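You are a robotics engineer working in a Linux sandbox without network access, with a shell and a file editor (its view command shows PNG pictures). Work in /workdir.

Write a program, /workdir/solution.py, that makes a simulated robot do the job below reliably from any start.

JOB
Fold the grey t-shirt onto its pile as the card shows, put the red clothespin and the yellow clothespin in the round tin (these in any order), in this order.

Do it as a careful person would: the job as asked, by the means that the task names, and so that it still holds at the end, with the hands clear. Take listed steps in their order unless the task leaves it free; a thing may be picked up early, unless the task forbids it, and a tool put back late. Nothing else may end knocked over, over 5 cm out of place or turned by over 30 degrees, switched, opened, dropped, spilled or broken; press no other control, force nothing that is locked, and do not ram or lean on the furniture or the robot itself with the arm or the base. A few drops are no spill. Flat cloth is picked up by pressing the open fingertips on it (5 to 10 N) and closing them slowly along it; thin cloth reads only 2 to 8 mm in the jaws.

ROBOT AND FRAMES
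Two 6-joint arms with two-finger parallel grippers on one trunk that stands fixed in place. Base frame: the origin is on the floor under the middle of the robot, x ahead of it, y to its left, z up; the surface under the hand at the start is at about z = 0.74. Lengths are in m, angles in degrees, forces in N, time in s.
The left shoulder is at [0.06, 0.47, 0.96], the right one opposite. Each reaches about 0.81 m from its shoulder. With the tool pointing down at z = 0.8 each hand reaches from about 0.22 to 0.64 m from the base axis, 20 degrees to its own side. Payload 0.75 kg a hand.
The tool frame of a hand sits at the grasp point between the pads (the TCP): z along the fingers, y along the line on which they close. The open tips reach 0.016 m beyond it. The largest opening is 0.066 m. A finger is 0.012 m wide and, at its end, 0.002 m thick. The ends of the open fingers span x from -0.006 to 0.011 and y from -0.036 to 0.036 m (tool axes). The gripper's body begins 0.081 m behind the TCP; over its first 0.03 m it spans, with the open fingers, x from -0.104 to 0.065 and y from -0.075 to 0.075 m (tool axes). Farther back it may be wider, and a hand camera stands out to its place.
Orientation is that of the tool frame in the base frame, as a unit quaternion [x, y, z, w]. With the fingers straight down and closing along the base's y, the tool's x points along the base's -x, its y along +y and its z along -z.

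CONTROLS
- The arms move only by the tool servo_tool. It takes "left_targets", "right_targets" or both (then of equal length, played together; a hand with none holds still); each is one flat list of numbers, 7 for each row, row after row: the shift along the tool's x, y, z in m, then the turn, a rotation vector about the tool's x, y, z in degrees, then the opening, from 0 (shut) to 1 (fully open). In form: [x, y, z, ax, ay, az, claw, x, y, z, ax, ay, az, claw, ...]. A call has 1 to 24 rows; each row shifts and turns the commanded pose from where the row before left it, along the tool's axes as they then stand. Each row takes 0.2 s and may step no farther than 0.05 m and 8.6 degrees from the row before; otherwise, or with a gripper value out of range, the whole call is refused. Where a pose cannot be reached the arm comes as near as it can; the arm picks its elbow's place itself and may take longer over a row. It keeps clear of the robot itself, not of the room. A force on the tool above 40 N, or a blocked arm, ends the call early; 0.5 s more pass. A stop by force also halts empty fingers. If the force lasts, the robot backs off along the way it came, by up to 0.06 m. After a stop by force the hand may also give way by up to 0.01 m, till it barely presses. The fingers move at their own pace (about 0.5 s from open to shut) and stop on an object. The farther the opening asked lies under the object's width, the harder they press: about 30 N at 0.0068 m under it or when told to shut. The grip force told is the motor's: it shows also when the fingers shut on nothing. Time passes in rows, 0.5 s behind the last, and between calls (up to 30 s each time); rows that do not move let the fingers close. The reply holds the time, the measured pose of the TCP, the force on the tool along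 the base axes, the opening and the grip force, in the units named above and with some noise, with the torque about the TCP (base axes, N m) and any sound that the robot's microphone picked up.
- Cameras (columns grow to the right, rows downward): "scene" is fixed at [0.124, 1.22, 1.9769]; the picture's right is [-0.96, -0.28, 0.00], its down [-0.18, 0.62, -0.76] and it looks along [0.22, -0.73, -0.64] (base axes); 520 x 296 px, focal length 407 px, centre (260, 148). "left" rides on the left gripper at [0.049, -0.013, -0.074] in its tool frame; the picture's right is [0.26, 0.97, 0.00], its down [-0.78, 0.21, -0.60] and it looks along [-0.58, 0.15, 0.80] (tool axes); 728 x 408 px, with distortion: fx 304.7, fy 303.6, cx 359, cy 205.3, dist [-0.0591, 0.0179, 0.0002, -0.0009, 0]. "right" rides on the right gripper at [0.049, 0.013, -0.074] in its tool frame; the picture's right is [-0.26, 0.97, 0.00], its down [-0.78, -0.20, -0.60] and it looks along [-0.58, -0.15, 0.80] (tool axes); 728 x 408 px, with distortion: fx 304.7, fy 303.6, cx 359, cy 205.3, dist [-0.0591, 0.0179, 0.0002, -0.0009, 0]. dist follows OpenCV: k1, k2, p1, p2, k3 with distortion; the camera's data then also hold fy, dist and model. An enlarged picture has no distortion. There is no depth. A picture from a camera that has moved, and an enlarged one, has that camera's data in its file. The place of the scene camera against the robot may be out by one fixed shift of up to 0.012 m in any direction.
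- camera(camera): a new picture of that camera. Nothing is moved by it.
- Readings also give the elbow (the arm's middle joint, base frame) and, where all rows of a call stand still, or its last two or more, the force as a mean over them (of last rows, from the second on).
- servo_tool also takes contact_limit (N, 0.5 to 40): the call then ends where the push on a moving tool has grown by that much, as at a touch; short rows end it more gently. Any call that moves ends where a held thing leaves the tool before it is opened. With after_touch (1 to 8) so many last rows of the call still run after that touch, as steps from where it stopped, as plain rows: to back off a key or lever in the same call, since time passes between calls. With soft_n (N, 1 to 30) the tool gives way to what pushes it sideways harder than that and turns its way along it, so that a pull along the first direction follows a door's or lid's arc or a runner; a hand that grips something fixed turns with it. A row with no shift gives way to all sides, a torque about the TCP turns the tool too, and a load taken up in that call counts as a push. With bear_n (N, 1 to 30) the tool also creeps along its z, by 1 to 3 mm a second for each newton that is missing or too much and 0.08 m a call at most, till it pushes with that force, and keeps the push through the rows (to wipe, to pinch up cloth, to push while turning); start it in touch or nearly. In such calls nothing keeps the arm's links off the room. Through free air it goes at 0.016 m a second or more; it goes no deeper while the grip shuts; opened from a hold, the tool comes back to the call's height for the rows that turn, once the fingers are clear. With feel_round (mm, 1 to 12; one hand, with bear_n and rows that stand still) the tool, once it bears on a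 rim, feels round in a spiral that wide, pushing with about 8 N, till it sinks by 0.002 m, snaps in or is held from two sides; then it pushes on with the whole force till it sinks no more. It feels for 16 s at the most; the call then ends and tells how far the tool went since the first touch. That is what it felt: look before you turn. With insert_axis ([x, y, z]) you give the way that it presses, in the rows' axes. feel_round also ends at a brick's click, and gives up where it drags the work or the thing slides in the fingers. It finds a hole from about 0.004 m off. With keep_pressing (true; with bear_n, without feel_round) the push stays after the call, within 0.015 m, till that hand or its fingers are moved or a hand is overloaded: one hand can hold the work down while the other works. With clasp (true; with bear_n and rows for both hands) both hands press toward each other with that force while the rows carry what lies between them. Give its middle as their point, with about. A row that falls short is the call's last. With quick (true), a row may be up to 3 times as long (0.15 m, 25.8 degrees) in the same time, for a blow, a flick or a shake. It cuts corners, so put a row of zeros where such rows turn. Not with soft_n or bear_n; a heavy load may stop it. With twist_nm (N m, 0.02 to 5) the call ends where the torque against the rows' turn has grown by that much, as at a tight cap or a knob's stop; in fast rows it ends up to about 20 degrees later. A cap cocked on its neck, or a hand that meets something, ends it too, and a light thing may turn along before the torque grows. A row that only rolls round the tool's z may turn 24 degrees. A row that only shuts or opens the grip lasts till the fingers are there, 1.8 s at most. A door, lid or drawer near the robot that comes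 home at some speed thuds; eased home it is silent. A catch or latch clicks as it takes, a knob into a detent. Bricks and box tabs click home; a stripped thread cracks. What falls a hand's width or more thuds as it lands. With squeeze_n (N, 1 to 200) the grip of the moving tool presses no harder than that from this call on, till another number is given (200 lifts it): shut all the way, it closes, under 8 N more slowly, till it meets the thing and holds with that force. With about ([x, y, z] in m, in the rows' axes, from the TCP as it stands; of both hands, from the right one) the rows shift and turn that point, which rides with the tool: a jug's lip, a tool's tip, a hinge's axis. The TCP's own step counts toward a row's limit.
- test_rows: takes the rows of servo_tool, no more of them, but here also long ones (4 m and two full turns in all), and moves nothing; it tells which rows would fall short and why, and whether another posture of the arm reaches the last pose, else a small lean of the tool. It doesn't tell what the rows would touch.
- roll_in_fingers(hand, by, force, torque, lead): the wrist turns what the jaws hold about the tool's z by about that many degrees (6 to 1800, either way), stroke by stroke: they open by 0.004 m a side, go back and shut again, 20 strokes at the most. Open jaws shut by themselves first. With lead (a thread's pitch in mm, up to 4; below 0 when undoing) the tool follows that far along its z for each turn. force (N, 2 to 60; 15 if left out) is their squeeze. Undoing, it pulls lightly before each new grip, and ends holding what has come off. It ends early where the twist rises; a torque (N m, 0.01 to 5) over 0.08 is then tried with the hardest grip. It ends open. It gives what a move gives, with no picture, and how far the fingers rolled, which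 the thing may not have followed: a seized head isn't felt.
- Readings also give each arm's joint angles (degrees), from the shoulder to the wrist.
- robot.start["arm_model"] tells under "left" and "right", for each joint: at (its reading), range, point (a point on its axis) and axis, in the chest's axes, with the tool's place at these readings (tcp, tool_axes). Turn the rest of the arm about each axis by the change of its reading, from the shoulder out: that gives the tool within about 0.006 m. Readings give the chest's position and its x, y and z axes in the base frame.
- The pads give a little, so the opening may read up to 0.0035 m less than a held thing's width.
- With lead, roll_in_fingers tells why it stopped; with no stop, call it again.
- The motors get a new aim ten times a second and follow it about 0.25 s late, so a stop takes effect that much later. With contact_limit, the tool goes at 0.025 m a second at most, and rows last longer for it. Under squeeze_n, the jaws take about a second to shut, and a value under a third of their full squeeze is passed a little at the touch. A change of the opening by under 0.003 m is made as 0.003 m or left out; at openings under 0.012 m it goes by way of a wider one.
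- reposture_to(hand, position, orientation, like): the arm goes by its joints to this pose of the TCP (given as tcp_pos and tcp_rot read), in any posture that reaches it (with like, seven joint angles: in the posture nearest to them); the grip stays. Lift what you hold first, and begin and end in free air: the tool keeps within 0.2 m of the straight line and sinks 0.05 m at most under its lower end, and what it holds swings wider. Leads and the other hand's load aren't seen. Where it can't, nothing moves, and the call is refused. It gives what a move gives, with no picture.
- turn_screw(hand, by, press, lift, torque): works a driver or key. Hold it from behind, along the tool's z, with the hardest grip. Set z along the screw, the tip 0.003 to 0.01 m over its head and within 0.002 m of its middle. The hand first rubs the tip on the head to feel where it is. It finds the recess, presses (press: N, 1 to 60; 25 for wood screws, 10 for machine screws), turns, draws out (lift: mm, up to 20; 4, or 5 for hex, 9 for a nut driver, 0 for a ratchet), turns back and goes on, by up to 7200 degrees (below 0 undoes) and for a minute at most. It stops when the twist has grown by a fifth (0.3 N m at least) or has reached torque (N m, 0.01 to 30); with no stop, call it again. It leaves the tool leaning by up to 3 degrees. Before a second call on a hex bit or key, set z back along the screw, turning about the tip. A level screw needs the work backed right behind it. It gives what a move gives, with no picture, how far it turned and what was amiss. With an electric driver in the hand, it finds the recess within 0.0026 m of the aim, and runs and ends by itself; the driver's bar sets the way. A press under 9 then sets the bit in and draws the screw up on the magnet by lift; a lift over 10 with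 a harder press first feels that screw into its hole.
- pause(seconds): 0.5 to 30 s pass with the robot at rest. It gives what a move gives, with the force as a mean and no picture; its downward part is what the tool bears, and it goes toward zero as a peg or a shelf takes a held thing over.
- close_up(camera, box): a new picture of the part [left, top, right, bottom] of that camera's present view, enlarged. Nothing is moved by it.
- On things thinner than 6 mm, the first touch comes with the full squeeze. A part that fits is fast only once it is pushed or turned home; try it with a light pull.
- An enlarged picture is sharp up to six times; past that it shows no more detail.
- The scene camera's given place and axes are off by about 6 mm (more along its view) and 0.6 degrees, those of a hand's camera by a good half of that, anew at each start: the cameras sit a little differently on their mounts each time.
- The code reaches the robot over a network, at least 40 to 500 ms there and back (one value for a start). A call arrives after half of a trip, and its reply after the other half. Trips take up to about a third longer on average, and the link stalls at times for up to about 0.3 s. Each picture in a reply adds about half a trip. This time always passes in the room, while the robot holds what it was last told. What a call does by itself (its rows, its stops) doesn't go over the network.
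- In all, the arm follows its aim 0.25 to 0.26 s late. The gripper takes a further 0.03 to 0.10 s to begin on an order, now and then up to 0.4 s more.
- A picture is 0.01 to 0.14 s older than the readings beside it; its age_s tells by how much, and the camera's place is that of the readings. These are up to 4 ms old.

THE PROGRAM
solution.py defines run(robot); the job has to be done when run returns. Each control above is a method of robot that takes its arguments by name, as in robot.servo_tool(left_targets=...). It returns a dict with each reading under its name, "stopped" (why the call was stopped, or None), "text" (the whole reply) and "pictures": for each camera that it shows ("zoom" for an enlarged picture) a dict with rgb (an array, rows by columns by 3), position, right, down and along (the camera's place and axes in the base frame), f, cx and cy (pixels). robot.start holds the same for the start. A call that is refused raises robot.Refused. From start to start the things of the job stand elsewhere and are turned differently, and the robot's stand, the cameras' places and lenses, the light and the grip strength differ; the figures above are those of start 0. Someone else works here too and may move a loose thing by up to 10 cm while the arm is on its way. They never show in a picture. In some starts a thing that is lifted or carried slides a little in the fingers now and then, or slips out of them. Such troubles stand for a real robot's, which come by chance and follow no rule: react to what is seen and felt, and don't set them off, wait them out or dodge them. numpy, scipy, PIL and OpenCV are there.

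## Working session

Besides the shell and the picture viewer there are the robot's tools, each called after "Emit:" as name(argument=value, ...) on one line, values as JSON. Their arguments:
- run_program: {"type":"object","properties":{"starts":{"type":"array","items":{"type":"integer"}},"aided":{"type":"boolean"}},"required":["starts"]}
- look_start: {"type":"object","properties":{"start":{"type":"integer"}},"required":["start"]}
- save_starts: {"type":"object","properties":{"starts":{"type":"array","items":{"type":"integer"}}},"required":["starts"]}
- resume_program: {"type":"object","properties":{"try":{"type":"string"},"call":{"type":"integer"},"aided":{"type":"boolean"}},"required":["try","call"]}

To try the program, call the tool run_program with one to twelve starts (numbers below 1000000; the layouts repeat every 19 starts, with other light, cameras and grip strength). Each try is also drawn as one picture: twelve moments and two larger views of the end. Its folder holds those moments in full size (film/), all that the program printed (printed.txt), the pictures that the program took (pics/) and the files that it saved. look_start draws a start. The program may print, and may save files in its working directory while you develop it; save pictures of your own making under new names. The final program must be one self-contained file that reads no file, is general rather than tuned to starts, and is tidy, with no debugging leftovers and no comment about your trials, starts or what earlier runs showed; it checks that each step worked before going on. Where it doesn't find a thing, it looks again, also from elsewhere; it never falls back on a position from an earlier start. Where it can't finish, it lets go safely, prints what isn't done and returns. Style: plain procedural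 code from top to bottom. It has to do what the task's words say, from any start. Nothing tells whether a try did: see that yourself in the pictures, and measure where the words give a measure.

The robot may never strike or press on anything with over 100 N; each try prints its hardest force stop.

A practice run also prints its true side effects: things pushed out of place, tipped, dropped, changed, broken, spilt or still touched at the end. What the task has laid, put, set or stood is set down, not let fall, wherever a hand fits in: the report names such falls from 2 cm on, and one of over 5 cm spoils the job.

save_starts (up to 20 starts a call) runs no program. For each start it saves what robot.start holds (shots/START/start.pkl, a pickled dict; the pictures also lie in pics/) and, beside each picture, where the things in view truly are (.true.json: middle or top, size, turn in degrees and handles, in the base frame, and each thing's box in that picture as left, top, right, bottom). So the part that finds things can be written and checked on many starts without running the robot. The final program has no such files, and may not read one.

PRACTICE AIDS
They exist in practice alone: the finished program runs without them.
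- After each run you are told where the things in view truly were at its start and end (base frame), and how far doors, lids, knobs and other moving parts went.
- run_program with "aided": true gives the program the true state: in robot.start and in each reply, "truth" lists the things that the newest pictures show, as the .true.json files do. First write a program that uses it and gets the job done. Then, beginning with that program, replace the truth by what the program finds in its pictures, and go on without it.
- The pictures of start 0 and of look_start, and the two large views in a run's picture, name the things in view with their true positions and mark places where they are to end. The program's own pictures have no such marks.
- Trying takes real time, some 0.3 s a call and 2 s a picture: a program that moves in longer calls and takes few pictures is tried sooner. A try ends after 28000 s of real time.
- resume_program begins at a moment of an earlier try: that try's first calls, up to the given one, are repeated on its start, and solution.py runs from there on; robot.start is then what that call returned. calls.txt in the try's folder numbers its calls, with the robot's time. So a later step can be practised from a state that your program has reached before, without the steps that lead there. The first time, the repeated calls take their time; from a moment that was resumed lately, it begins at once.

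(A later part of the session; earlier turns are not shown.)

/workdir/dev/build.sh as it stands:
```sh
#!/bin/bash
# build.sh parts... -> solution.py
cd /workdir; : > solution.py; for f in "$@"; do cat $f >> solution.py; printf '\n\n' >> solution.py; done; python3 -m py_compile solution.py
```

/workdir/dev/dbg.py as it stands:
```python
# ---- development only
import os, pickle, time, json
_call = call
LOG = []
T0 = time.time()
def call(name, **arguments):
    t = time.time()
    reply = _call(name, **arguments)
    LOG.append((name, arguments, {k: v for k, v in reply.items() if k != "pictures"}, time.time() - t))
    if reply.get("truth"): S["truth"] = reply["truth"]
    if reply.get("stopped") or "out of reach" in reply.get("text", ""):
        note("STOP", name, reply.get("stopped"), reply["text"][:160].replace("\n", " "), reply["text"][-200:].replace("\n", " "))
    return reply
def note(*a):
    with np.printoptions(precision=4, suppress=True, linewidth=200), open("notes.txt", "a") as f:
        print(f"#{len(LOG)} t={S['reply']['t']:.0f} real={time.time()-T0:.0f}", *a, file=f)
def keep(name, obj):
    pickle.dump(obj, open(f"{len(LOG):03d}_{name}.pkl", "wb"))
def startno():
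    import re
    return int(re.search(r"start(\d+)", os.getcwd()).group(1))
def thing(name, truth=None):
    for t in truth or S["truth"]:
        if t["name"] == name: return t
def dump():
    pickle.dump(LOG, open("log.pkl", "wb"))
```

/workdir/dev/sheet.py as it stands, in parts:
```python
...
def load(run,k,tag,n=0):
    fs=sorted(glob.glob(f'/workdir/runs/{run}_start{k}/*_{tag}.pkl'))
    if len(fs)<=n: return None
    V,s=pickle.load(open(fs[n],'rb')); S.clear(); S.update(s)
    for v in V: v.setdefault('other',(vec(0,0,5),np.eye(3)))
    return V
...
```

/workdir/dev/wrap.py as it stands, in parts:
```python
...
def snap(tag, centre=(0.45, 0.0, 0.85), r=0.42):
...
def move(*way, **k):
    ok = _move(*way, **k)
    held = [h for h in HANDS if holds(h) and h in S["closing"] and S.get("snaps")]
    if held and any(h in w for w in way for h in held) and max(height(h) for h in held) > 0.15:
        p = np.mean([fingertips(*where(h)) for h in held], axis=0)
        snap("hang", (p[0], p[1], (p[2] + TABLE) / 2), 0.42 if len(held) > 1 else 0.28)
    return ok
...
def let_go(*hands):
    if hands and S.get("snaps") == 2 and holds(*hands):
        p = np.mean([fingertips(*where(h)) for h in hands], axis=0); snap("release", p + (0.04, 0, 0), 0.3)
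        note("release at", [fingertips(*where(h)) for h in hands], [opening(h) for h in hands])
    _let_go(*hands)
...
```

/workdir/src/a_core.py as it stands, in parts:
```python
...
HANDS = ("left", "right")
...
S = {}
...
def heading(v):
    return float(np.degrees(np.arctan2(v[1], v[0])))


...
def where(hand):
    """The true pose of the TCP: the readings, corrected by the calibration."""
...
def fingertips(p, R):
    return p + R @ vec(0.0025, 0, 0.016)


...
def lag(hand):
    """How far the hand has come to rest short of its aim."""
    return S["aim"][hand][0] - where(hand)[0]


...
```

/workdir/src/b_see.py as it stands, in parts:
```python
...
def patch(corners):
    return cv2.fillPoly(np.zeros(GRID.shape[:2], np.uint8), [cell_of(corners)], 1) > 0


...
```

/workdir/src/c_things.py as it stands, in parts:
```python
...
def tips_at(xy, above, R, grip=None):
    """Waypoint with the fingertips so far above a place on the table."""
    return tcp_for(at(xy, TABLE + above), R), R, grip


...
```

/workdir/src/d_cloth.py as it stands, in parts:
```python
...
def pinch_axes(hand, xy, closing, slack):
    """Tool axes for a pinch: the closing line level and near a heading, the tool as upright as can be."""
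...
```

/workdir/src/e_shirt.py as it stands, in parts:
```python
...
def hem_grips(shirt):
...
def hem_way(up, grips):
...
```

```bash
cd /workdir; cat src/b_see.py
```

```text
# ---------------------------------------------------------------- looking at the table

# Postures of the left arm (the right one mirrors them) for the first look round.
SURVEY = [(-42, 27, 73, 0, 82, 0), (-40, 15, 85, 10, 70, 40), (-40, -1, 66, 24, 112, 39),
          (-36, -24, 74, -24, 112, -29), (-30, 0, 100, -35, 75, -60), (-15, 6, 43, -55, 107, -100),
          (20, -22, 60, -25, 110, -90), (0, -17, 31, 0, 98, -160), (-32, 1, 33, -9, 90, -160),
          (-28, -4, 42, -48, 112, -101)]
OVERVIEW = SURVEY[-1]
ASIDE = (10, *OVERVIEW[1:])
TIN_RADIUS, TIN_RIM = 0.055, TABLE + 0.05
PINS = ("red", "yellow")
SIZE = {"tin": TIN_RADIUS, "red": 0.037, "yellow": 0.037}
GRIPPER = np.array([*itertools.product((-0.11, 0.08), (-0.08, 0.08), (-0.07, -0.2)), (0, 0, 0.016)])
# Charts are top views: rows run along x, columns along y.
CELL = 0.002
CORNER = vec(0.1, -0.9)
GRID = np.stack(np.meshgrid(np.arange(0.1, 0.9, CELL), np.arange(-0.9, 0.64, CELL), indexing="ij"), -1)


def cell_of(xy):
    """Column and row of points, as OpenCV wants them."""
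    return np.round((np.asarray(xy)[..., :2] - CORNER) / CELL).astype(np.int32)[..., ::-1]


def disc(radius):
    size = 2 * int(round(radius / CELL)) + 1
    return cv2.getStructuringElement(cv2.MORPH_ELLIPSE, (size, size))


def grown(mask, margin):
    """The mask widened by a margin, or narrowed by a negative one."""
    change = cv2.dilate if margin > 0 else cv2.erode
    return change(mask.astype(np.uint8), disc(abs(margin))) > 0


def blobs(mask):
    """The connected parts of a mask, largest first."""
    count, labels, stats, _ = cv2.connectedComponentsWithStats(mask.astype(np.uint8))
    return [labels == n for n in sorted(range(1, count), key=lambda n: -stats[n, 4])[:12]]


def area(mask):
    return mask.sum() * CELL * CELL


def filled(mask):
    outlines, _ = cv2.findContours(mask.astype(np.uint8), cv2.RETR_EXTERNAL, cv2.CHAIN_APPROX_NONE)
    return cv2.drawContours(np.zeros(mask.shape, np.uint8), outlines, -1, 1, -1) > 0


def outline(mask):
    outlines, _ = cv2.findContours(mask.astype(np.uint8), cv2.RETR_EXTERNAL, cv2.CHAIN_APPROX_NONE)
    return CORNER + CELL * max(outlines, key=len)[:, 0, ::-1]


def patch(corners):
    return cv2.fillPoly(np.zeros(GRID.shape[:2], np.uint8), [cell_of(corners)], 1) > 0


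def spot_of(xy, radius):
    return np.linalg.norm(GRID - xy, axis=2) < radius


def clearance(mask):
    """For each spot, how far it is from the mask."""
    return CELL * cv2.distanceTransform((~mask).astype(np.uint8), cv2.DIST_L2, 5)


def value_at(image, xy):
    column, row = np.moveaxis(cell_of(xy), -1, 0)
    return image[row.clip(0, image.shape[0] - 1), column.clip(0, image.shape[1] - 1)]


def hidden_by_hand(view, place, z):
    """The part of the level z that the other hand hides from a camera above it."""
    p, R = view["other"]
    corners = p + GRIPPER @ R.T
    if corners[:, 2].max() > place[2] - 0.1:
        return np.zeros(GRID.shape[:2], bool)
    shadow = place + (corners - place) * (place[2] - z) / (place[2] - corners[:, 2:])
    return patch(cv2.convexHull(shadow[:, :2].astype(np.float32))[:, 0])


def chart(view, z):
    """A view laid onto the level z: its colours against the wood's, what it covers, how steeply."""
    points = np.dstack([GRID, np.full(GRID.shape[:2], z)])
    pixels, place = pixels_of(view, points)
    rgb = cv2.GaussianBlur(view["picture"]["rgb"].astype(np.float32), (0, 0), 0.6) + 3
    rgb = cv2.remap(rgb, pixels, None, cv2.INTER_LINEAR, borderValue=(3, 3, 3))
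    seen = (cv2.remap(view["clear"], pixels, None, cv2.INTER_NEAREST) > 0) & ~hidden_by_hand(view, place, z)
    slant = np.linalg.norm(GRID - place[:2], axis=2) / (place[2] - z)
    if "wood" not in view:
        warm = seen & (rgb[..., 0] > 1.3 * rgb[..., 2]) & (rgb[..., 0] > 90) & S.get("table", GRID[..., 0] > 0.25)
        view["wood"] = np.median(rgb[warm], axis=0) if warm.sum() > 500 else vec(180, 150, 106)
    red, green, blue = np.moveaxis(np.log(rgb / view["wood"]), -1, 0)
    return {"seen": seen & (slant < 2.2), "slant": slant, "rgb": rgb, "light": green, "warm": red - blue,
            "yellow": (green - blue > 0.42) & (red - green < 0.17) & (green > -1.0),
            "red": (red - green > 0.45) & (red > -1.4)}


def merged(charts):
    """Each spot as the steepest view of it shows it."""
    best = np.argmin([np.where(c["seen"], c["slant"], 9) for c in charts], axis=0)
    rows, columns = np.indices(best.shape)
    return {key: np.array([c[key] for c in charts])[best, rows, columns] for key in charts[0]}


def is_wood(c):
    return c["seen"] & (c["warm"] > -0.27) & (c["light"] > -1.0) & ~c["yellow"] & ~c["red"]


def views_from(q, hands=HANDS):
    move({h: posture(h, q) for h in hands}, {"rows": 2})
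    return [photograph(h) for h in hands]


def look(hands=HANDS):
    return views_from(OVERVIEW, hands)


def watching(hand, xy, distance):
    """Waypoint from which the hand's camera sees a place on the table as steeply as it can."""
    azimuth = bearing(hand, xy)
    for lean in range(-10, 70, 4):
        R = tool(azimuth + 90, lean, azimuth)
        p = at(xy, TABLE) - R @ (distance * vec(-0.34, 0, 0.94) + vec(0.049, 0, -0.074))
        if reaches(hand, p, R):
            break
    return p, R, 1.0


def look_at(hand, xy, distance):
    p, R, grip = watching(hand, xy, distance)
    move({hand: (p, R, grip)}, {"rows": 2})
    return [photograph(hand)]


def wood_share(views, z):
    """For each spot of the level z, the share of the views in which it shows wood (-1 if unseen)."""
    charts = [chart(view, z) for view in views]
    seen = np.sum([c["seen"] for c in charts], axis=0)
    return np.where(seen > 0, np.sum([is_wood(c) for c in charts], axis=0) / np.maximum(seen, 1), -1)


def find_pin(views, colour):
    """Middle and heading of a clothespin that lies on the table, from the steepest view of it."""
    found, free = [], grown(S["table"], 0.02) & ~grown(S["pile"]["mask"], 0.016)
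    for view in views:
        c = chart(view, TABLE + 0.007)
        for blob in blobs(grown(grown(c[colour] & c["seen"] & free, 0.004), -0.004)):
            points = GRID[blob]
            if len(points) < 50:
                break
            along = np.linalg.svd(points - points.mean(0), full_matrices=False)[2]
            low, high = (points @ along.T).min(0), (points @ along.T).max(0)
            ring = grown(blob, 0.016) & ~grown(blob, 0.008)
            if 0.055 < high[0] - low[0] < 0.09 and high[1] - low[1] < 0.035 and c["seen"][ring].all() \
                    and is_wood(c)[ring].mean() > 0.5:
                found.append((c["slant"][blob].mean(), (low + high) / 2 @ along, heading(along[0])))
    return min(found, key=lambda f: f[0])[1:] if found else None


def find_tin(views):
    """Middle of the tin: at the height of its rim it is a disc of metal with wood all round."""
    share = wood_share(views, TIN_RIM)
    metal, wood = ((share >= 0) & (share < 0.4)).astype(np.float32), (share > 0.4).astype(np.float32)
    steps = np.arange(-36, 37) * CELL
    radius = np.hypot(*np.meshgrid(steps, steps))

    def mean_over(image, inner, outer):
        ring = ((radius >= inner) & (radius <= outer)).astype(np.float32)
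        return cv2.filter2D(image.astype(np.float32), -1, ring / ring.sum())

    score = (mean_over(metal, 0, 0.04) + mean_over(metal, 0.04, TIN_RADIUS - 0.002)
             + mean_over(wood, TIN_RADIUS + 0.002, 0.07)) * (S["table"] & ~S["tall"] & ~S["pile"]["mask"])
    return GRID[score > score.max() - 0.01].mean(0) if score.max() > 2.6 else None


def find_thing(views, name):
    """Middle and heading of the tin or a clothespin, or None."""
    if name in PINS:
        return find_pin(views, name)
    middle = find_tin(views)
    return None if middle is None else (middle, 0.0)


def find_pile(views):
    """Footprint of the pile and the way its collars point; the print lies at the end away from them."""
    share = wood_share(views, TABLE + 0.03)
    c = merged([chart(view, TABLE + 0.035) for view in views])
    solid = (((share >= 0) & (share < 0.35) & (c["light"] < -0.2)) | grown(c["yellow"], 0.004)) & S["table"]
    solid = filled(grown(grown(solid, 0.004), -0.004))
    best = None
    for core in blobs(grown(solid, -0.04)):
        blob = grown(core, 0.056) & solid
        _, size, angle = cv2.minAreaRect(GRID[blob].astype(np.float32))
        mark = blob & c["yellow"]
        square = area(blob) / (size[0] * size[1])
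        if 0.03 < area(blob) < 0.08 and area(mark) > 0.002 and (best is None or square > best[0]):
            middle = GRID[blob].mean(0)
            rough = heading(middle - GRID[mark].mean(0))
            best = square, {"mask": blob, "middle": middle, "collar": toward(rough + wrap(angle - rough, 90))}
    return best[1] if best and best[0] > 0.8 else None


def map_table(views):
    """Note the table's edges and what stands on it for good. Returns False if the pile isn't found."""
    share = wood_share(views, TABLE)
    top = blobs(grown(share > 0.85, -0.012))[0]
    x, y = GRID[..., 0], GRID[..., 1]
    S["near"] = np.percentile(np.where(top, x, 9).min(0)[top.any(0)], 30) - 0.012
    S["left"] = np.percentile(np.where(top, y, -9).max(1)[top.any(1)], 60) + 0.012
    S["right"] = np.percentile(np.where(top, y, 9).min(1)[top.any(1)], 25) - 0.012
    S["table"] = (x > S["near"]) & (y < S["left"]) & (y > S["right"])
    S["pile"] = find_pile(views)
    if S["pile"] is None:
        return False
    c = merged([chart(view, TABLE) for view in views])
    solid = S["table"] & (share >= 0) & (share < 0.3) & ~c["yellow"] & ~c["red"]
    white = grown(grown(solid & (c["light"] > -0.15), 0.008), -0.02)
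    S["tall"] = np.any([grown(blob, 0.02) for blob in blobs(white) if GRID[blob][:, 0].max() > 0.7] + [x > 9], axis=0)
    # The shirt is laid out with the middle of its near edge here and its collar to the left.
    S["spot"] = vec(max(0.285, S["near"] + 0.027), min(0.06, S["left"] - 0.275))
    return True


def find_shirt(views, z=TABLE + 0.004):
    """Mask of the shirt that is being worked on, and of its print; None if it isn't seen."""
    c = merged([chart(view, z) for view in views])
    free = S["table"] & ~S["tall"] & ~grown(S["pile"]["mask"], 0.012)
    for name, (middle, _) in S["things"].items():
        free &= ~spot_of(middle, SIZE[name] + 0.012)
    cloth = c["seen"] & free & (((c["warm"] < -0.27) & (c["light"] < 0.1)) | c["yellow"])
    parts = blobs(grown(grown(filled(grown(grown(cloth, 0.004), -0.004)), -0.006), 0.006))
    if not parts or area(parts[0]) < 0.008:
        return None
    return {"mask": parts[0], "print": grown(parts[0], -0.006) & c["yellow"], "chart": c}


def see_shirt(*hands):
    """Look at the shirt with these hands' cameras."""
    move({h: posture(h, OVERVIEW) for h in hands}, {"rows": 1})
    return find_shirt([photograph(h) for h in hands])


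# The outline of a flat t-shirt: so far to the right of its middle line, so far up from its hem.
SLEEVE_TIP, HEM_CORNER = (0.272, 0.36), (0.173, 0.0)
TOP_EDGE = [(0.0, 0.457), (0.035, 0.462), (0.057, 0.475), (0.16, 0.431), SLEEVE_TIP, (0.212, 0.27)]
HALF = np.array([*TOP_EDGE, (0.174, 0.282), HEM_CORNER])
PATTERN = np.vstack([HALF, HALF[:0:-1] * (-1, 1)])


def on_pattern(fit, points):
    """Where points of the pattern lie on the table."""
    return fit["hem"] + np.asarray(points) @ np.array([-across(fit["up"]), fit["up"]])


def fit_pattern(shirt, collars, beyond):
    """Match the pattern to the part of the shirt beyond an x, with its collar toward one of the headings.

    Gives the middle of the hem, the way up to the collar, and the mean gap between the outlines.
    """
    valid = shirt["chart"]["seen"] & (GRID[..., 0] > beyond)
    weight = (valid * (2 * shirt["mask"] - 1)).astype(np.float32)[::2, 200::2]
    fits = []
    for collar in collars:
        up = toward(collar)
        corners = on_pattern({"hem": -0.23 * up, "up": up}, PATTERN)[:, ::-1] / (2 * CELL) + 75
        stencil = cv2.fillPoly(np.zeros((151, 151), np.uint8), [np.round(8 * corners).astype(np.int32)], 1, shift=3)
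        score = cv2.filter2D(weight, -1, stencil.astype(np.float32), borderType=cv2.BORDER_CONSTANT)
        _, best, _, (column, row) = cv2.minMaxLoc(score)
        fits.append((best, collar, GRID[::2, 200::2][row, column] - 0.23 * up))
    best, collar, hem = max(fits, key=lambda fit: fit[0])
    edge = CELL * max(value_at(valid, outline(shirt["mask"])).sum(), 1)
    return {"hem": hem, "up": toward(collar), "gap": (np.sum(weight > 0) - best) * (2 * CELL) ** 2 / edge, "edge": edge}


def fit_part(shirt, fit, corners):
    """Refine a match for the part of the pattern's outline that runs through these corners."""
    points = np.vstack([np.linspace(a, b, int(length(vec(*b) - a) / 0.005)) for a, b in zip(corners, corners[1:])])
    edge, fit = cKDTree(outline(shirt["mask"])), dict(fit)
    for _ in range(80):
        placed = on_pattern(fit, points)
        misses, nearest = edge.query(placed)
        weight = 1 / (0.004 + misses)
        a, b = (np.average(p, 0, weight) for p in (placed, edge.data[nearest]))
        H = (weight[:, None] * (placed - a)).T @ (edge.data[nearest] - b)
        R = spin(2, heading((H[0, 0] + H[1, 1], H[0, 1] - H[1, 0])))[:2, :2]
        fit.update(hem=b + R @ (fit["hem"] - a), up=R @ fit["up"], gap=np.percentile(misses, 90))
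    return fit


def survey():
    """Look all round, calibrate arms and cameras, and find everything. Returns what is missing."""
    views = []
    for postures in (SURVEY, SURVEY[-2::-1]):
        views += [view for q in postures for view in views_from(q)]
        calibrate(views[-2 * len(SURVEY):])
        missing = ["pile"]
        if map_table(views):
            found = {name: find_thing(views[4:], name) for name in SIZE}
            S["things"] = {name: place for name, place in found.items() if place is not None}
            heap = find_shirt(views[-4:])
            S["heap"] = heap and heap["mask"]
            missing = [name for name in SIZE if found[name] is None] + ["shirt"] * (heap is None)
        if not missing:
            break
    return missing
```

```bash
cd /workdir; ls runs | tail -30; ls runs/010_start7 | head -80; sed -n 20,40p runs/010_start7/calls.txt; sed -n 165,178p runs/010_start7/calls.txt; cat dev/fake.py | head -60
```

```text
007_start3
007_start4
007_start5
007_start6
007_start7
008_start2
009_start0
009_start1
009_start10
009_start11
009_start14
009_start15
009_start17
009_start18
009_start2
009_start4
009_start5
009_start8
010_start0
010_start1
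010_start11
010_start14
010_start15
010_start18
010_start2
010_start3
010_start4
010_start6
010_start7
010_start8
030_see.pkl
105_see.pkl
112_see.pkl
117_hang.jpg
119_see.pkl
122_hang.jpg
124_hang.jpg
128_see.pkl
132_hang.jpg
137_see.pkl
142_hang.jpg
144_release.jpg
148_see.pkl
149_flat.jpg
154_hang.jpg
156_release.jpg
161_see.pkl
162_flat.jpg
167_release.jpg
172_see.pkl
173_flat.jpg
177_hang.jpg
179_see.pkl
181_release.jpg
185_see.pkl
186_flat.jpg
191_hang.jpg
196_release.jpg
204_pile.pkl
205_pile.jpg
calls.txt
film
film.png
log.pkl
notes.txt
pics
printed.txt
solution.py
20 19.9 s camera
21 20.2 s camera
22 23.3 s servo_tool
23 23.4 s camera
24 23.6 s camera
25 25.9 s servo_tool
26 26.1 s camera
27 26.3 s camera
28 29.4 s servo_tool
29 29.5 s camera
30 29.7 s camera
31 40.2 s servo_tool
32 44.6 s servo_tool
33 44.7 s camera
34 47.5 s servo_tool
35 50.7 s servo_tool
36 52.1 s servo_tool
37 53.7 s servo_tool
38 55.9 s servo_tool
39 58.7 s servo_tool
40 58.8 s camera
165 374.7 s servo_tool
166 377.5 s servo_tool
167 377.6 s close_up
168 379.6 s servo_tool
169 383.7 s servo_tool
170 387.3 s servo_tool
171 387.4 s camera
172 387.6 s camera
173 387.9 s close_up
174 391.9 s servo_tool
175 401.2 s servo_tool
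176 403.3 s servo_tool
177 403.4 s close_up
178 404.5 s servo_tool
"""dry run of solution.py with a kinematic stand-in robot (catches crashes and refused rows)"""
import sys,os,pickle,json,numpy as np
sys.path.insert(0,'/workdir'); sys.path.insert(0,'/workdir/dev')
from scipy.spatial.transform import Rotation as Rot
import solution as sol
class Fake:
    class Refused(Exception): pass
    def __init__(s,k):
        s.start=pickle.load(open(f'/workdir/shots/{k%19}/start.pkl','rb')); s.start['truth']=json.load(open(f'/workdir/shots/{k%19}/pics/000_scene.true.json'))['things']
        s.pose={h:[np.array(s.start[h+'_tcp_pos']),Rot.from_quat(s.start[h+'_tcp_rot']).as_matrix()] for h in ('left','right')}; s.t=0; s.op={'left':.066,'right':.066}; s.trace=[]
    def rep(s):
        r=dict(s.start); r['t']=round(s.t,1); r['pictures']=dict(r['pictures'],zoom=r['pictures']['scene']); r['stopped']=None; r['text']=''
        for h,(p,R) in s.pose.items():
            r[h+'_tcp_pos']=list(p); r[h+'_tcp_rot']=list(Rot.from_matrix(R).as_quat()); r[h+'_opening']=max(0.003,s.op[h])
            q=sol.joints_for(h,p,R)
            if q is not None: r[h+'_joint angles']=list(np.insert(q*(sol.MIRROR if h=='left' else 1),2,0))
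        return r
    def servo_tool(s,**k):
        tr={}
        for h in s.pose:
            if h+'_targets' in k:
                rows=np.array(k[h+'_targets']).reshape(-1,7); assert 1<=len(rows)<=24; m=3 if k.get('quick') else 1; bad=0; tr[h]=[]
                for r in rows:
                    assert np.linalg.norm(r[:3])<=0.05*m and (np.linalg.norm(r[3:6])<=8.6*m or np.linalg.norm(r[3:5])<1e-6) and 0<=r[6]<=1,r
                    p,R=s.pose[h]; s.pose[h]=[p+R@r[:3],R@Rot.from_rotvec(r[3:6],degrees=True).as_matrix()]; s.op[h]=r[6]*0.066
                    q=sol.joints_for(h,*s.pose[h]); tr[h].append((*s.pose[h],q))
                    if q is None or q[1]>70 or q[4]>126 or abs(q[5])>175: bad+=1; last=s.pose[h][0],q
                if bad: print('!!! unreachable rows',h,bad,last)
        for i in range(len(rows)):
            P={h:(tr[h][i] if h in tr else (*s.pose[h],sol.joints_for(h,*s.pose[h]))) for h in s.pose}
            s.trace.append(P)
        s.t+=0.2*len(rows)+0.8; return s.rep()
    def __getattr__(s,n): return lambda **k: s.rep()
def report(f):
    def pts(h,P): 
        e,w,p,R=sol.chain(h,P[h][2]); return np.array([p,p-0.1*R[:,2],w,(w+e)/2,e])
    d=[np.linalg.norm(pts('left',P)[:,None]-pts('right',P),axis=2).min() for P in f.trace if P['left'][2] is not None and P['right'][2] is not None]
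    jump=max(np.abs(a[h][2]-b[h][2]).max() for a,b in zip(f.trace,f.trace[1:]) for h in a if a[h][2] is not None and b[h][2] is not None)
    print('sim time',f.t,'rows',len(f.trace),'least gap',round(min(d),3),'at row',np.argmin(d),'largest joint step',round(jump,1))
if __name__=='__main__':
    k=int(sys.argv[1]); d=f'/tmp/fake_start{k}'; os.makedirs(d,exist_ok=True); os.chdir(d)
    if os.path.exists('notes.txt'): os.remove('notes.txt')
    sol.calibrate=lambda v:0
    f=Fake(k); sol.run(f); report(f)
```

```bash
cd /workdir; cat src/c_things.py; cat dev/big2.py; cat dev/seq.py
```

```text
# ---------------------------------------------------------------- the tin and the clothespins

WORK_AREA = np.array([(0.1, -0.31), (0.6, -0.31), (0.72, -0.22), (0.72, 0.16), (0.58, 0.26), (0.1, 0.29)])


def opening(hand):
    return S["reply"][hand + "_opening"]


def height(hand):
    return fingertips(*where(hand))[2] - TABLE


def span(hand, xy):
    """Level distance from a shoulder."""
    return np.linalg.norm(np.asarray(xy)[..., :2] - SHOULDER[hand][:2], axis=-1)


def tips_at(xy, above, R, grip=None):
    """Waypoint with the fingertips so far above a place on the table."""
    return tcp_for(at(xy, TABLE + above), R), R, grip


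def rise(hands, above):
    """Take the hands straight up till the fingertips are at least so high."""
    low = {h: (S["aim"][h][0] + (above - height(h)) * UP, None, None) for h in hands if height(h) < above - 0.02}
    if low:
        move(low)


def stand_back(hand):
    """Bring a hand out of the other one's way."""
    if SIDE[hand] * S["aim"][hand][0][1] < 0.36 or height(hand) < 0.12:
        rise([hand], 0.15)
        move({hand: (vec(0.3, 0.42 * SIDE[hand], 1.05), tool(90), 1.0)})


def obstacles(*ignored):
    blocked = ~S["table"] | S["tall"] | S["pile"]["mask"] | S["heap"]
    for name, (middle, _) in S["things"].items():
        if name not in ignored:
            blocked |= spot_of(middle, SIZE[name])
    return blocked


def look_for(name, hand):
    """Find a thing afresh: from close by, else from above, else from all round."""
    stand_back(other(hand))
    found = find_thing(look_at(hand, S["things"][name][0], 0.36), name)
    for postures in ([OVERVIEW], SURVEY[2:8]):
        if found is None:
            found = find_thing([view for q in postures for view in views_from(q)], name)
    if found is not None:
        S["things"][name] = found
    return found is not None


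def plan_carry(name, goal, steepest=44):
    """Hand, place of the grip against the thing's middle, and the tool's axes at both ends; or None.

    The tin is taken by its wall and keeps its heading; a clothespin is taken across its middle.
    """
    start, turn = S["things"][name]
    if name in PINS:
        grips = [(turn + side + off, 0) for side in (90, -90) for off in (0, -12, 12)]
        swings, above = sorted(range(-180, 180, 15), key=abs), 0.0
    else:
        grips = [(closing, side) for closing in range(0, 360, 12) for side in (1, -1)]
        swings, above = [0], 0.025
    for tilt, lean in itertools.product((0, 8, 14), sorted(range(-28, steepest + 1, 4), key=abs)):
        plans = []
        for hand, (closing, side) in itertools.product(HANDS, grips):
            R = tipped(tool(closing, lean, closing - 90), tilt, 180)
            offset = side * (TIN_RADIUS - 0.002) * toward(closing)
            first = tips_at(start + offset, above, R)[:2]
            if max(span(hand, start), span(hand, goal)) > 0.75 or not (reaches(hand, *first) and clears_stand(*first)):
                continue
            for swing in swings:
                last = tips_at(goal + offset, above, spin(2, swing) @ R)[:2]
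                if reaches(hand, *last) and clears_stand(*last):
                    rolls = joints_for(hand, *first)[5], joints_for(hand, *last)[5]
                    skew = abs(wrap(closing - turn - 90, 180)) if name in PINS else 0
                    cost = max(np.abs(rolls)) + abs(rolls[0] - rolls[1]) + 8 * skew + 200 * span(hand, goal)
                    plans.append((cost, hand, offset, R, last[1]))
                    break
        if plans:
            return min(plans, key=lambda plan: plan[0])[1:]
    return None


def lower_to(hand, xy, above, R, grip, rows=()):
    """Bring the fingertips down to a height over a place, making up for the arm's lag."""
    move({hand: tips_at(xy, above + 0.035, R)}, {hand: tips_at(xy, above + 0.02, R), "step": 0.015})
    p = tips_at(xy, above, R)[0] + np.clip(lag(hand), -0.012, 0.012)
    return move({hand: (p, R, None), "step": 0.01}, {"rows": 1}, {hand: (None, None, grip)}, *rows)


def carry(name, goal, plan, drop=0.0, over=0.02):
    """Take a thing to a place, so far over the table, and set it down. Returns False if it got lost."""
    hand, offset, first, last = plan
    start = S["things"][name][0]
    above = 0.003 if name in PINS else TIN_RIM - TABLE - 0.022
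    move({hand: tips_at(start + offset, 0.13, first, 0.6)})
    held = lower_to(hand, start + offset, above, first, 0.0) and (name not in PINS or opening(hand) > 0.006)
    if held:
        held = move({hand: tips_at(start + offset, above + over, first), "step": 0.02},
                    {hand: tips_at(goal + offset, above + over, last), "step": 0.03})
        held = held and (name not in PINS or opening(hand) > 0.006)
    if held:
        if over > 0.04:
            move({hand: tips_at(goal + offset + lag(hand)[:2], above + drop + 0.03, last), "step": 0.02})
        p = tips_at(goal + offset, above + drop, last)[0] + np.clip(lag(hand), -0.01, 0.01) * vec(1, 1, 0) - 0.004 * UP
        move({hand: (p, last, None), "step": 0.01}, {"rows": 2})
        S["things"][name] = goal, S["things"][name][1] + heading(last[:2, 1]) - heading(first[:2, 1])
    p, R, _ = S["aim"][hand]
    move({hand: (None, None, 0.42)}, {hand: (p - 0.07 * R[:, 2], R, None), "step": 0.025},
         {hand: (p - 0.07 * R[:, 2] + 0.08 * UP, R, 0.6)})
    return held


def way_to(name, goal, blocked):
    """The next place to take a thing to: the goal itself, or a corner or change of hands on the way."""
    start = S["things"][name][0]
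    room = clearance(blocked)
    need = min(SIZE[name] + 0.015, value_at(room, start), value_at(room, goal)) - 0.003
    open_places = (room > SIZE[name] + 0.01) & (GRID[..., 0] > 0.28) & ~spot_of(start, 0.08)
    stops = np.vstack([goal, GRID[::10, ::10][open_places[::10, ::10]]])
    shares = np.linspace(0, 1, 25)[:, None, None]
    detour = np.arange(len(stops)) > 0
    cost = 0.1 * detour
    for end in (start, goal):
        tight = np.maximum(need - value_at(room, end + shares * (stops - end)).min(0), 0)
        stretch = np.min([np.maximum(span(h, stops), span(h, end)) + 0.1 * np.maximum(span(h, stops) - 0.6, 0) * detour
                          for h in HANDS], axis=0)
        cost = cost + np.linalg.norm(stops - end, axis=1) + (50 if name == "tin" else 0.5) * tight
        cost = cost + 2 * np.maximum(stretch - 0.6, 0) * np.where(detour, 1.5, 1) + 50 * np.maximum(stretch - 0.715, 0)
    return stops[np.argmin(cost)]


def nearer_hand(*places):
    return min(HANDS, key=lambda h: max(span(h, xy) for xy in places))


def bring(name, goal, near_enough=0.025):
    """Move a thing over the table to a place, leg by leg, looking at it before and after each."""
    hand = nearer_hand(S["things"][name][0], goal)
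    for _ in range(6):
        if not look_for(name, hand):
            return False
        start = S["things"][name][0]
        if length(goal - start) < near_enough:
            return True
        blocked = obstacles(name)
        stop = way_to(name, goal, blocked)
        plan = plan_carry(name, stop)
        while plan is None and length(stop - start) > 0.03:
            stop = stop + 0.015 * unit(start - stop)
            plan = plan_carry(name, stop)
        if plan is None:
            return False
        hand = plan[0]
        stand_back(other(hand))
        line = start + np.linspace(0, 1, 25)[:, None] * (stop - start)
        free = name == "tin" or value_at(clearance(blocked & S["table"]), line).min() > 0.04
        carry(name, stop, plan, over=0.02 if free else 0.11)
    return False


def parking_place(name, taken, *ignored):
    """A place for a thing that is well clear of the area that the shirt needs."""
    start, size = S["things"][name][0], SIZE[name]
    places = GRID[::5, ::5][np.all(GRID[::5, ::5] > (0.28, -0.81), axis=2)]
    aside = value_at(clearance(taken), places) - size
    room = value_at(clearance(obstacles(name, *ignored) & S["table"]), places) - size
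    edge = value_at(clearance(~S["table"]), places) - size
    stretch = np.min([span(h, places) for h in HANDS], axis=0)
    direct = np.min([np.maximum(span(h, places), span(h, start)) for h in HANDS], axis=0) < 0.715
    score = (np.minimum(aside, 0.05) + 0.25 * np.minimum(aside, 0.1) + 2 * np.minimum(room, 0.03)
             + 4 * np.minimum(edge, 0.01) + 0.02 * direct + 0.015 * (places[:, 1] > 0.1)
             - 0.04 * np.linalg.norm(places - start, axis=1)
             - 0.3 * np.maximum(stretch - 0.62, 0) - 9 * np.maximum(stretch - 0.71, 0) - (stretch < 0.22))
    return places[np.argmax(score)]


def clear_work_area():
    """Put the clothespins and the tin aside, so that the shirt can be spread."""
    taken = patch(WORK_AREA + (0, S["spot"][1])) | S["pile"]["mask"] | S["tall"]
    home = S["things"]["tin"][0]
    place = parking_place("tin", taken, *PINS)
    corner = way_to("tin", place, obstacles("tin", *PINS))
    lane = cv2.polylines(np.zeros(taken.shape, np.uint8), [cell_of([home, corner, place])], False, 1) > 0
    for pin in sorted(PINS, key=lambda pin: -S["things"][pin][0][1]):
        bring(pin, parking_place(pin, taken | grown(lane, TIN_RADIUS - 0.02) | spot_of(place, TIN_RADIUS), "tin"))
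    if look_for("tin", nearer_hand(home)):
        S["tin home"] = S["things"]["tin"][0]
        bring("tin", place, 0.02)


def is_in_tin(pin):
    """Look down into the tin for a clothespin."""
    middle = S["things"]["tin"][0]
    hand = nearer_hand(middle)
    stand_back(other(hand))
    c = chart(look_at(hand, middle, 0.36)[0], TIN_RIM)
    return area(c[pin] & c["seen"] & spot_of(middle, TIN_RADIUS)) > 0.0001


def put_in_tin(pin, onto):
    """Set a clothespin down in the tin, on a floor so high; it changes hands on the way if need be."""
    for _ in range(5):
        if not look_for(pin, nearer_hand(S["things"][pin][0])):
            return is_in_tin(pin)
        plan = plan_carry(pin, S["things"]["tin"][0], steepest=28)
        if plan is None:
            bring(pin, handover_place(pin))
            continue
        if not look_for("tin", plan[0]) or not look_for(pin, plan[0]):
            continue
        plan = plan_carry(pin, S["things"]["tin"][0], steepest=28)
        if plan and carry(pin, S["things"]["tin"][0], plan, drop=onto, over=0.1) and is_in_tin(pin):
            return True
    return False


def handover_place(pin):
    """A free place for a clothespin from which the hand nearer to the tin can take it upright."""
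    hand, start = nearer_hand(S["things"]["tin"][0]), S["things"][pin][0]
    places = GRID[::5, ::5][GRID[::5, ::5, 0] > 0.29]
    room = value_at(clearance(obstacles(pin)), places)
    cost = np.maximum(span(hand, places), span(nearer_hand(start), places)) + 5 * np.maximum(0.08 - room, 0)
    return places[np.argmin(cost + (np.linalg.norm(places - start, axis=1) < 0.04))]
import sys; sys.path.insert(0,'/workdir/dev')
from big import *
box=eval(sys.argv[1]); res=float(sys.argv[2]); cols=int(sys.argv[3]); ims=[]
for a in sys.argv[4:]:
    r,k,t,*n=a.split(':'); V=load(r,k,t,int(n[0]) if n else 0)
    if V is None: continue
    b=box
    if len(box)==1:
        sh=find_shirt(V); m=GRID[sh['mask']].mean(0) if t!='pile' else S['pile']['middle']; b=(m[0]-box[0],m[0]+box[0],m[1]-box[0],m[1]+box[0])
    im=fine(V,b,res=res,z=TABLE+(.004 if t!='pile' else .055))
    tt=[t for t in S.get('truth',[]) if t['name']=='grey t-shirt']
    if tt and 'own_corners' in tt[0]:
        for p,col in zip(tt[0]['own_corners']+[tt[0]['neck']],[(255,0,0),(0,0,255),(0,200,255),(255,120,0),(0,255,0)]): cv2.circle(im,(int((b[3]-p[1])/res),int((b[1]-p[0])/res)),4,col[::-1],-1)
    cv2.putText(im,a,(40,30),0,.6,(0,0,255),2); ims.append(im)
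mont(ims,'/workdir/v/a.png',cols,ims[0].shape[1])
"""seq.py run starts [w] [first] [count]: all 'see' charts of runs, one row a start"""
import sys; sys.path.insert(0,'/workdir/dev')
from sheet import *
run,ks=sys.argv[1],sys.argv[2].split(','); w=int(sys.argv[3]) if len(sys.argv)>3 else 240
a=int(sys.argv[4]) if len(sys.argv)>4 else 1; n=int(sys.argv[5]) if len(sys.argv)>5 else 8
ims=[]
for k in ks:
    fs=sorted(glob.glob(f'/workdir/runs/{run}_start{k}/*_see.pkl'))
    for i in range(a,a+n):
        im=tile(run,k,'see',i,box=(.17,.75,-.34,.38))
        if i<len(fs): cv2.putText(im,'#'+os.path.basename(fs[i])[:3],(3,40),0,0.7,(0,0,255),2)
        ims.append(im)
mont(ims,'/workdir/v/a.png',int(sys.argv[6]) if len(sys.argv)>6 else n,w)
```

```bash
cd /workdir; cat > dev/mkres.py <<'EOF'
"""mkres.py run:start:call ... -> dev/states.py (state of the program at the look that ends with that call)"""
import sys,pickle,zlib,base64
out={}
for a in sys.argv[1:]:
    r,k,c=a.split(':'); views,st=pickle.load(open(f'/workdir/runs/{r}_start{k}/{int(c):03d}_see.pkl','rb'))
    st.pop('truth',None)
    t=float([l for l in open(f'/workdir/runs/{r}_start{k}/calls.txt')][int(c)-1].split()[1])
    out[int(k),t]=base64.b64encode(zlib.compress(pickle.dumps(st)))
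open('/workdir/dev/states.py','w').write('STATES = '+repr(out)+'\n')
print({k:len(v) for k,v in out.items()})
EOF
cat > dev/res.py <<'EOF'
def restore(robot):
    import zlib, base64
    key = min([k for k in STATES if k[0] == startno()], key=lambda k: abs(k[1] - robot.start["t"]))
    S.clear(); S.update(pickle.loads(zlib.decompress(base64.b64decode(STATES[key])))); S.update(robot=robot, reply=robot.start)
    note("restored", key, os.getcwd(), time.strftime("%H:%M:%S"))
def runno():
    return int(os.path.basename(os.getcwd())[:3])
def run(robot):
    try:
        restore(robot); experiment()
    except Exception:
        import traceback
        note(traceback.format_exc()); print("EXC")
    finally:
        note("end", time.strftime("%H:%M:%S")); dump()
EOF
cat > dev/x_air.py <<'EOF'
def experiment():
    global TABLE
    TABLE = 0.84
    e, m = S["spot"]; xc = e + 0.092; m = 0.03
    shirt = {"mask": patch(np.array([(xc - .1, m - .226), (xc + .1, m - .226), (xc + .1, m + .24), (xc - .1, m + .24)]))}
    up, grips = hem_grips(shirt)
    axes = {h: pinch_axes(h, *g) for h, g in grips.items()}
    for h in HANDS: S["closing"][h] = heading(axes[h][:2, 1])
    note(grips, S["closing"])
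    for a in (0.11, 0.0):
        ok = move({h: tips_at(grips[h][0], a, axes[h], 0.6) for h in HANDS})
        note(a, ok, [fingertips(*where(h)) for h in HANDS], [S["reply"][h + "_force"] for h in HANDS])
    snap("air", (xc, -0.15, 0.9), 0.3)
    for w in hem_way(up, grips):
        ok = move(w)
        note(ok, [fingertips(*where(h)) for h in HANDS], [lag(h) for h in HANDS], S["reply"]["text"][:100])
    snap("air", (xc, -0.05, 0.9), 0.3)
    let_go(*HANDS)
EOF
python dev/mkres.py 010:7:30 010:18:30
dev/build.sh src/[a-f]_*.py dev/dbg.py dev/wrap.py dev/states.py dev/res.py dev/x_air.py; sed -n 26,31p runs/010_start18/calls.txt
```

```text
{(7, 29.7): 7620, (18, 36.4): 6756}
26 31.8 s camera
27 32.2 s camera
28 35.6 s servo_tool
29 35.9 s camera
30 36.4 s camera
31 46.4 s servo_tool
```

Emit:
resume_program(try="010_start7", call=28)

```text
start 7: the program ran to its end; ended at 46 s after 11 calls; force stops 0; side effects: none; picture: runs/011_start7/film.png
truly, at the start (base frame, m): grey t-shirt middle [0.521, -0.232, 0.766], its own corners (two of the hem, then the upper outer ends) [[0.463, -0.248, 0.746], [0.495, -0.205, 0.742], [0.526, -0.266, 0.741], [0.537, -0.087, 0.747]], the middle of its top edge [0.565, -0.199, 0.742], 21% lying open; red clothespin middle [0.525, 0.098, 0.745], turned 32.0 degrees; tin top [0.527, -0.009, 0.744], turned -79.0 degrees; yellow clothespin middle [0.39, 0.082, 0.745], turned 57.0 degrees; round tin middle [0.527, -0.009, 0.765], turned -79.0 degrees
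truly, at the end (base frame, m): grey t-shirt middle [0.521, -0.232, 0.766], its own corners (two of the hem, then the upper outer ends) [[0.463, -0.248, 0.746], [0.495, -0.205, 0.742], [0.526, -0.266, 0.741], [0.537, -0.087, 0.747]], the middle of its top edge [0.565, -0.199, 0.742], 21% lying open; red clothespin middle [0.525, 0.098, 0.745], turned 32.0 degrees; tin top [0.527, -0.009, 0.744], turned -79.0 degrees; yellow clothespin middle [0.39, 0.082, 0.745], turned 57.0 degrees; round tin middle [0.527, -0.009, 0.765], turned -79.0 degrees
```

Emit:
resume_program(try="010_start18", call=28)

```text
start 18: the program ran to its end; ended at 55 s after 11 calls; force stops 0; side effects: none; picture: runs/012_start18/film.png
truly, at the start (base frame, m): grey t-shirt middle [0.493, -0.131, 0.766], its own corners (two of the hem, then the upper outer ends) [[0.446, -0.168, 0.746], [0.459, -0.116, 0.742], [0.511, -0.16, 0.741], [0.451, 0.009, 0.747]], the middle of its top edge [0.521, -0.083, 0.742], 20% lying open; red clothespin middle [0.358, 0.235, 0.745], turned 57.0 degrees; tin top [0.57, 0.186, 0.744], turned -69.0 degrees; yellow clothespin middle [0.416, 0.139, 0.745], turned -12.0 degrees; round tin middle [0.57, 0.186, 0.765], turned -69.0 degrees
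truly, at the end (base frame, m): grey t-shirt middle [0.493, -0.131, 0.766], its own corners (two of the hem, then the upper outer ends) [[0.446, -0.168, 0.746], [0.459, -0.116, 0.742], [0.511, -0.16, 0.741], [0.451, 0.009, 0.747]], the middle of its top edge [0.521, -0.083, 0.742], 20% lying open; red clothespin middle [0.358, 0.235, 0.745], turned 57.0 degrees; tin top [0.57, 0.186, 0.744], turned -69.0 degrees; yellow clothespin middle [0.416, 0.139, 0.745], turned -12.0 degrees; round tin middle [0.57, 0.186, 0.765], turned -69.0 degrees
```

```bash
cd /workdir; cat runs/011_start7/notes.txt runs/012_start18/notes.txt | cut -c1-330
```

```text
#0 t=29 real=32 restored (7, 29.7) /workdir/runs/011_start7 22:12:38
#0 t=29 real=32 > box_of
#0 t=29 real=32 < box_of {'middle': array([0.377, 0.037]), 'up': array([0., 1.]), 'length': np.float64(0.46599999999999997), 'width': np.float64(0.19799999999999995), 'full': np.float64(1.014436092086069)}
#0 t=29 real=32 {'left': (array([ 0.298, -0.181]), 45.0, 20), 'right': (array([ 0.452, -0.182]), 90.0, 0)} {'left': 25.000000000000004, 'right': 90.0}
#1 t=34 real=36 0.11 True [array([ 0.2986, -0.1812,  0.9505]), array([ 0.4508, -0.1836,  0.9515])] [[-0.9, 3.0, 0.7], [-10.9, -9.2, -2.5]]
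#2 t=36 real=37 0.0 True [array([ 0.2972, -0.1795,  0.8432]), array([ 0.4543, -0.1804,  0.8471])] [[-6.3, 19.7, 0.0], [1.8, 1.2, 3.9]]
#5 t=37 real=40 True [array([ 0.299 , -0.1812,  0.94  ]), array([ 0.4509, -0.1819,  0.9267])] [array([-0.0008, -0.0005,  0.0003]), array([ 0.0006, -0.0003,  0.0133])] t: 37.4
left_tcp_pos: [0.2948, -0.1807, 0.961]
left_tcp_rot: [0.299, 0.906, -0.208, 0.213]
left_forc
#6 t=39 real=42 True [array([ 0.2993, -0.1859,  1.1119]), array([ 0.4518, -0.1816,  1.1088])] [array([0.0003, 0.0004, 0.0018]), array([0.0007, 0.0001, 0.0012])] t: 39.1
left_tcp_pos: [0.2935, -0.1784, 1.1305]
left_tcp_rot: [0.025, 0.894, -0.399, 0.201]
left_for
#7 t=41 real=44 True [array([ 0.2998, -0.0723,  1.0054]), array([ 0.4516, -0.0709,  1.0158])] [array([-0.0018,  0.0018,  0.0095]), array([ 0.0017,  0.0005, -0.0009])] t: 40.7
left_tcp_pos: [0.2968, -0.0703, 1.0251]
left_tcp_rot: [-0.183, 0.946, -0.254, 0.082]
left_fo
#8 t=42 real=45 True [array([0.2982, 0.0169, 0.9226]), array([0.4526, 0.0154, 0.9306])] [array([-0.0003, -0.0016,  0.0072]), array([ 0.002 ,  0.0017, -0.0005])] t: 42.1
left_tcp_pos: [0.2961, 0.0196, 0.9415]
left_tcp_rot: [-0.396, 0.879, -0.264, 0.023]
left_for
#9 t=44 real=47 True [array([0.2961, 0.0644, 0.8643]), array([0.455 , 0.0685, 0.867 ])] [array([ 0.0018, -0.0002,  0.0036]), array([ 0.0004, -0.0009,  0.0015])] t: 43.5
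left_tcp_pos: [0.2948, 0.0677, 0.8828]
left_tcp_rot: [-0.494, 0.827, -0.269, -0.006]
left_fo
#11 t=46 real=50 end 22:12:56
#0 t=36 real=40 restored (18, 36.4) /workdir/runs/012_start18 22:14:32
#0 t=36 real=40 > box_of
#0 t=36 real=40 < box_of {'middle': array([0.377, 0.037]), 'up': array([0., 1.]), 'length': np.float64(0.46599999999999997), 'width': np.float64(0.19799999999999995), 'full': np.float64(1.014436092086069)}
#0 t=36 real=40 {'left': (array([ 0.298, -0.181]), 45.0, 20), 'right': (array([ 0.452, -0.182]), 90.0, 0)} {'left': 35.00000000000001, 'right': 90.0}
#1 t=41 real=46 0.11 True [array([ 0.3001, -0.1818,  0.9466]), array([ 0.4505, -0.1836,  0.9503])] [[-6.3, 22.6, -2.7], [-11.9, -9.3, -2.2]]
#2 t=42 real=48 0.0 True [array([ 0.3001, -0.1817,  0.8397]), array([ 0.4533, -0.1794,  0.8441])] [[-5.4, 19.1, 1.4], [2.3, 1.2, 4.0]]
#5 t=45 real=52 True [array([ 0.297 , -0.1823,  0.9189]), array([ 0.4499, -0.1805,  0.9274])] [array([0.0013, 0.0012, 0.0212]), array([ 0.0017, -0.0016,  0.0127])] t: 44.9
left_tcp_pos: [0.2889, -0.1719, 0.9248]
left_tcp_rot: [0.252, 0.934, -0.165, 0.19]
left_forc
#6 t=47 real=54 True [array([ 0.3009, -0.1873,  1.1036]), array([ 0.454 , -0.1809,  1.1092])] [array([-0.0013,  0.002 ,  0.0098]), array([-0.0014, -0.0006,  0.0007])] t: 46.7
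left_tcp_pos: [0.2926, -0.1745, 1.104]
left_tcp_rot: [0.013, 0.913, -0.357, 0.199]
left_forc
#7 t=49 real=56 True [array([ 0.2994, -0.0754,  1.0026]), array([ 0.4515, -0.0721,  1.0136])] [array([-0.0014,  0.005 ,  0.0122]), array([0.0014, 0.0014, 0.0013])] t: 48.6
left_tcp_pos: [0.2927, -0.0641, 1.0087]
left_tcp_rot: [-0.16, 0.96, -0.21, 0.097]
left_force
#8 t=50 real=58 True [array([0.2992, 0.0125, 0.9216]), array([0.4539, 0.0198, 0.924 ])] [array([-0.0012,  0.0028,  0.0082]), array([ 0.0005, -0.0029,  0.0061])] t: 50.4
left_tcp_pos: [0.2911, 0.0249, 0.9276]
left_tcp_rot: [-0.339, 0.912, -0.225, 0.05]
left_forc
#9 t=52 real=60 True [array([0.2979, 0.0625, 0.8626]), array([0.4521, 0.0665, 0.8659])] [array([0.    , 0.0016, 0.0052]), array([0.0033, 0.001 , 0.0025])] t: 51.9
left_tcp_pos: [0.2881, 0.0752, 0.8686]
left_tcp_rot: [-0.419, 0.878, -0.231, 0.022]
left_for
#11 t=54 real=64 end 22:14:56
```

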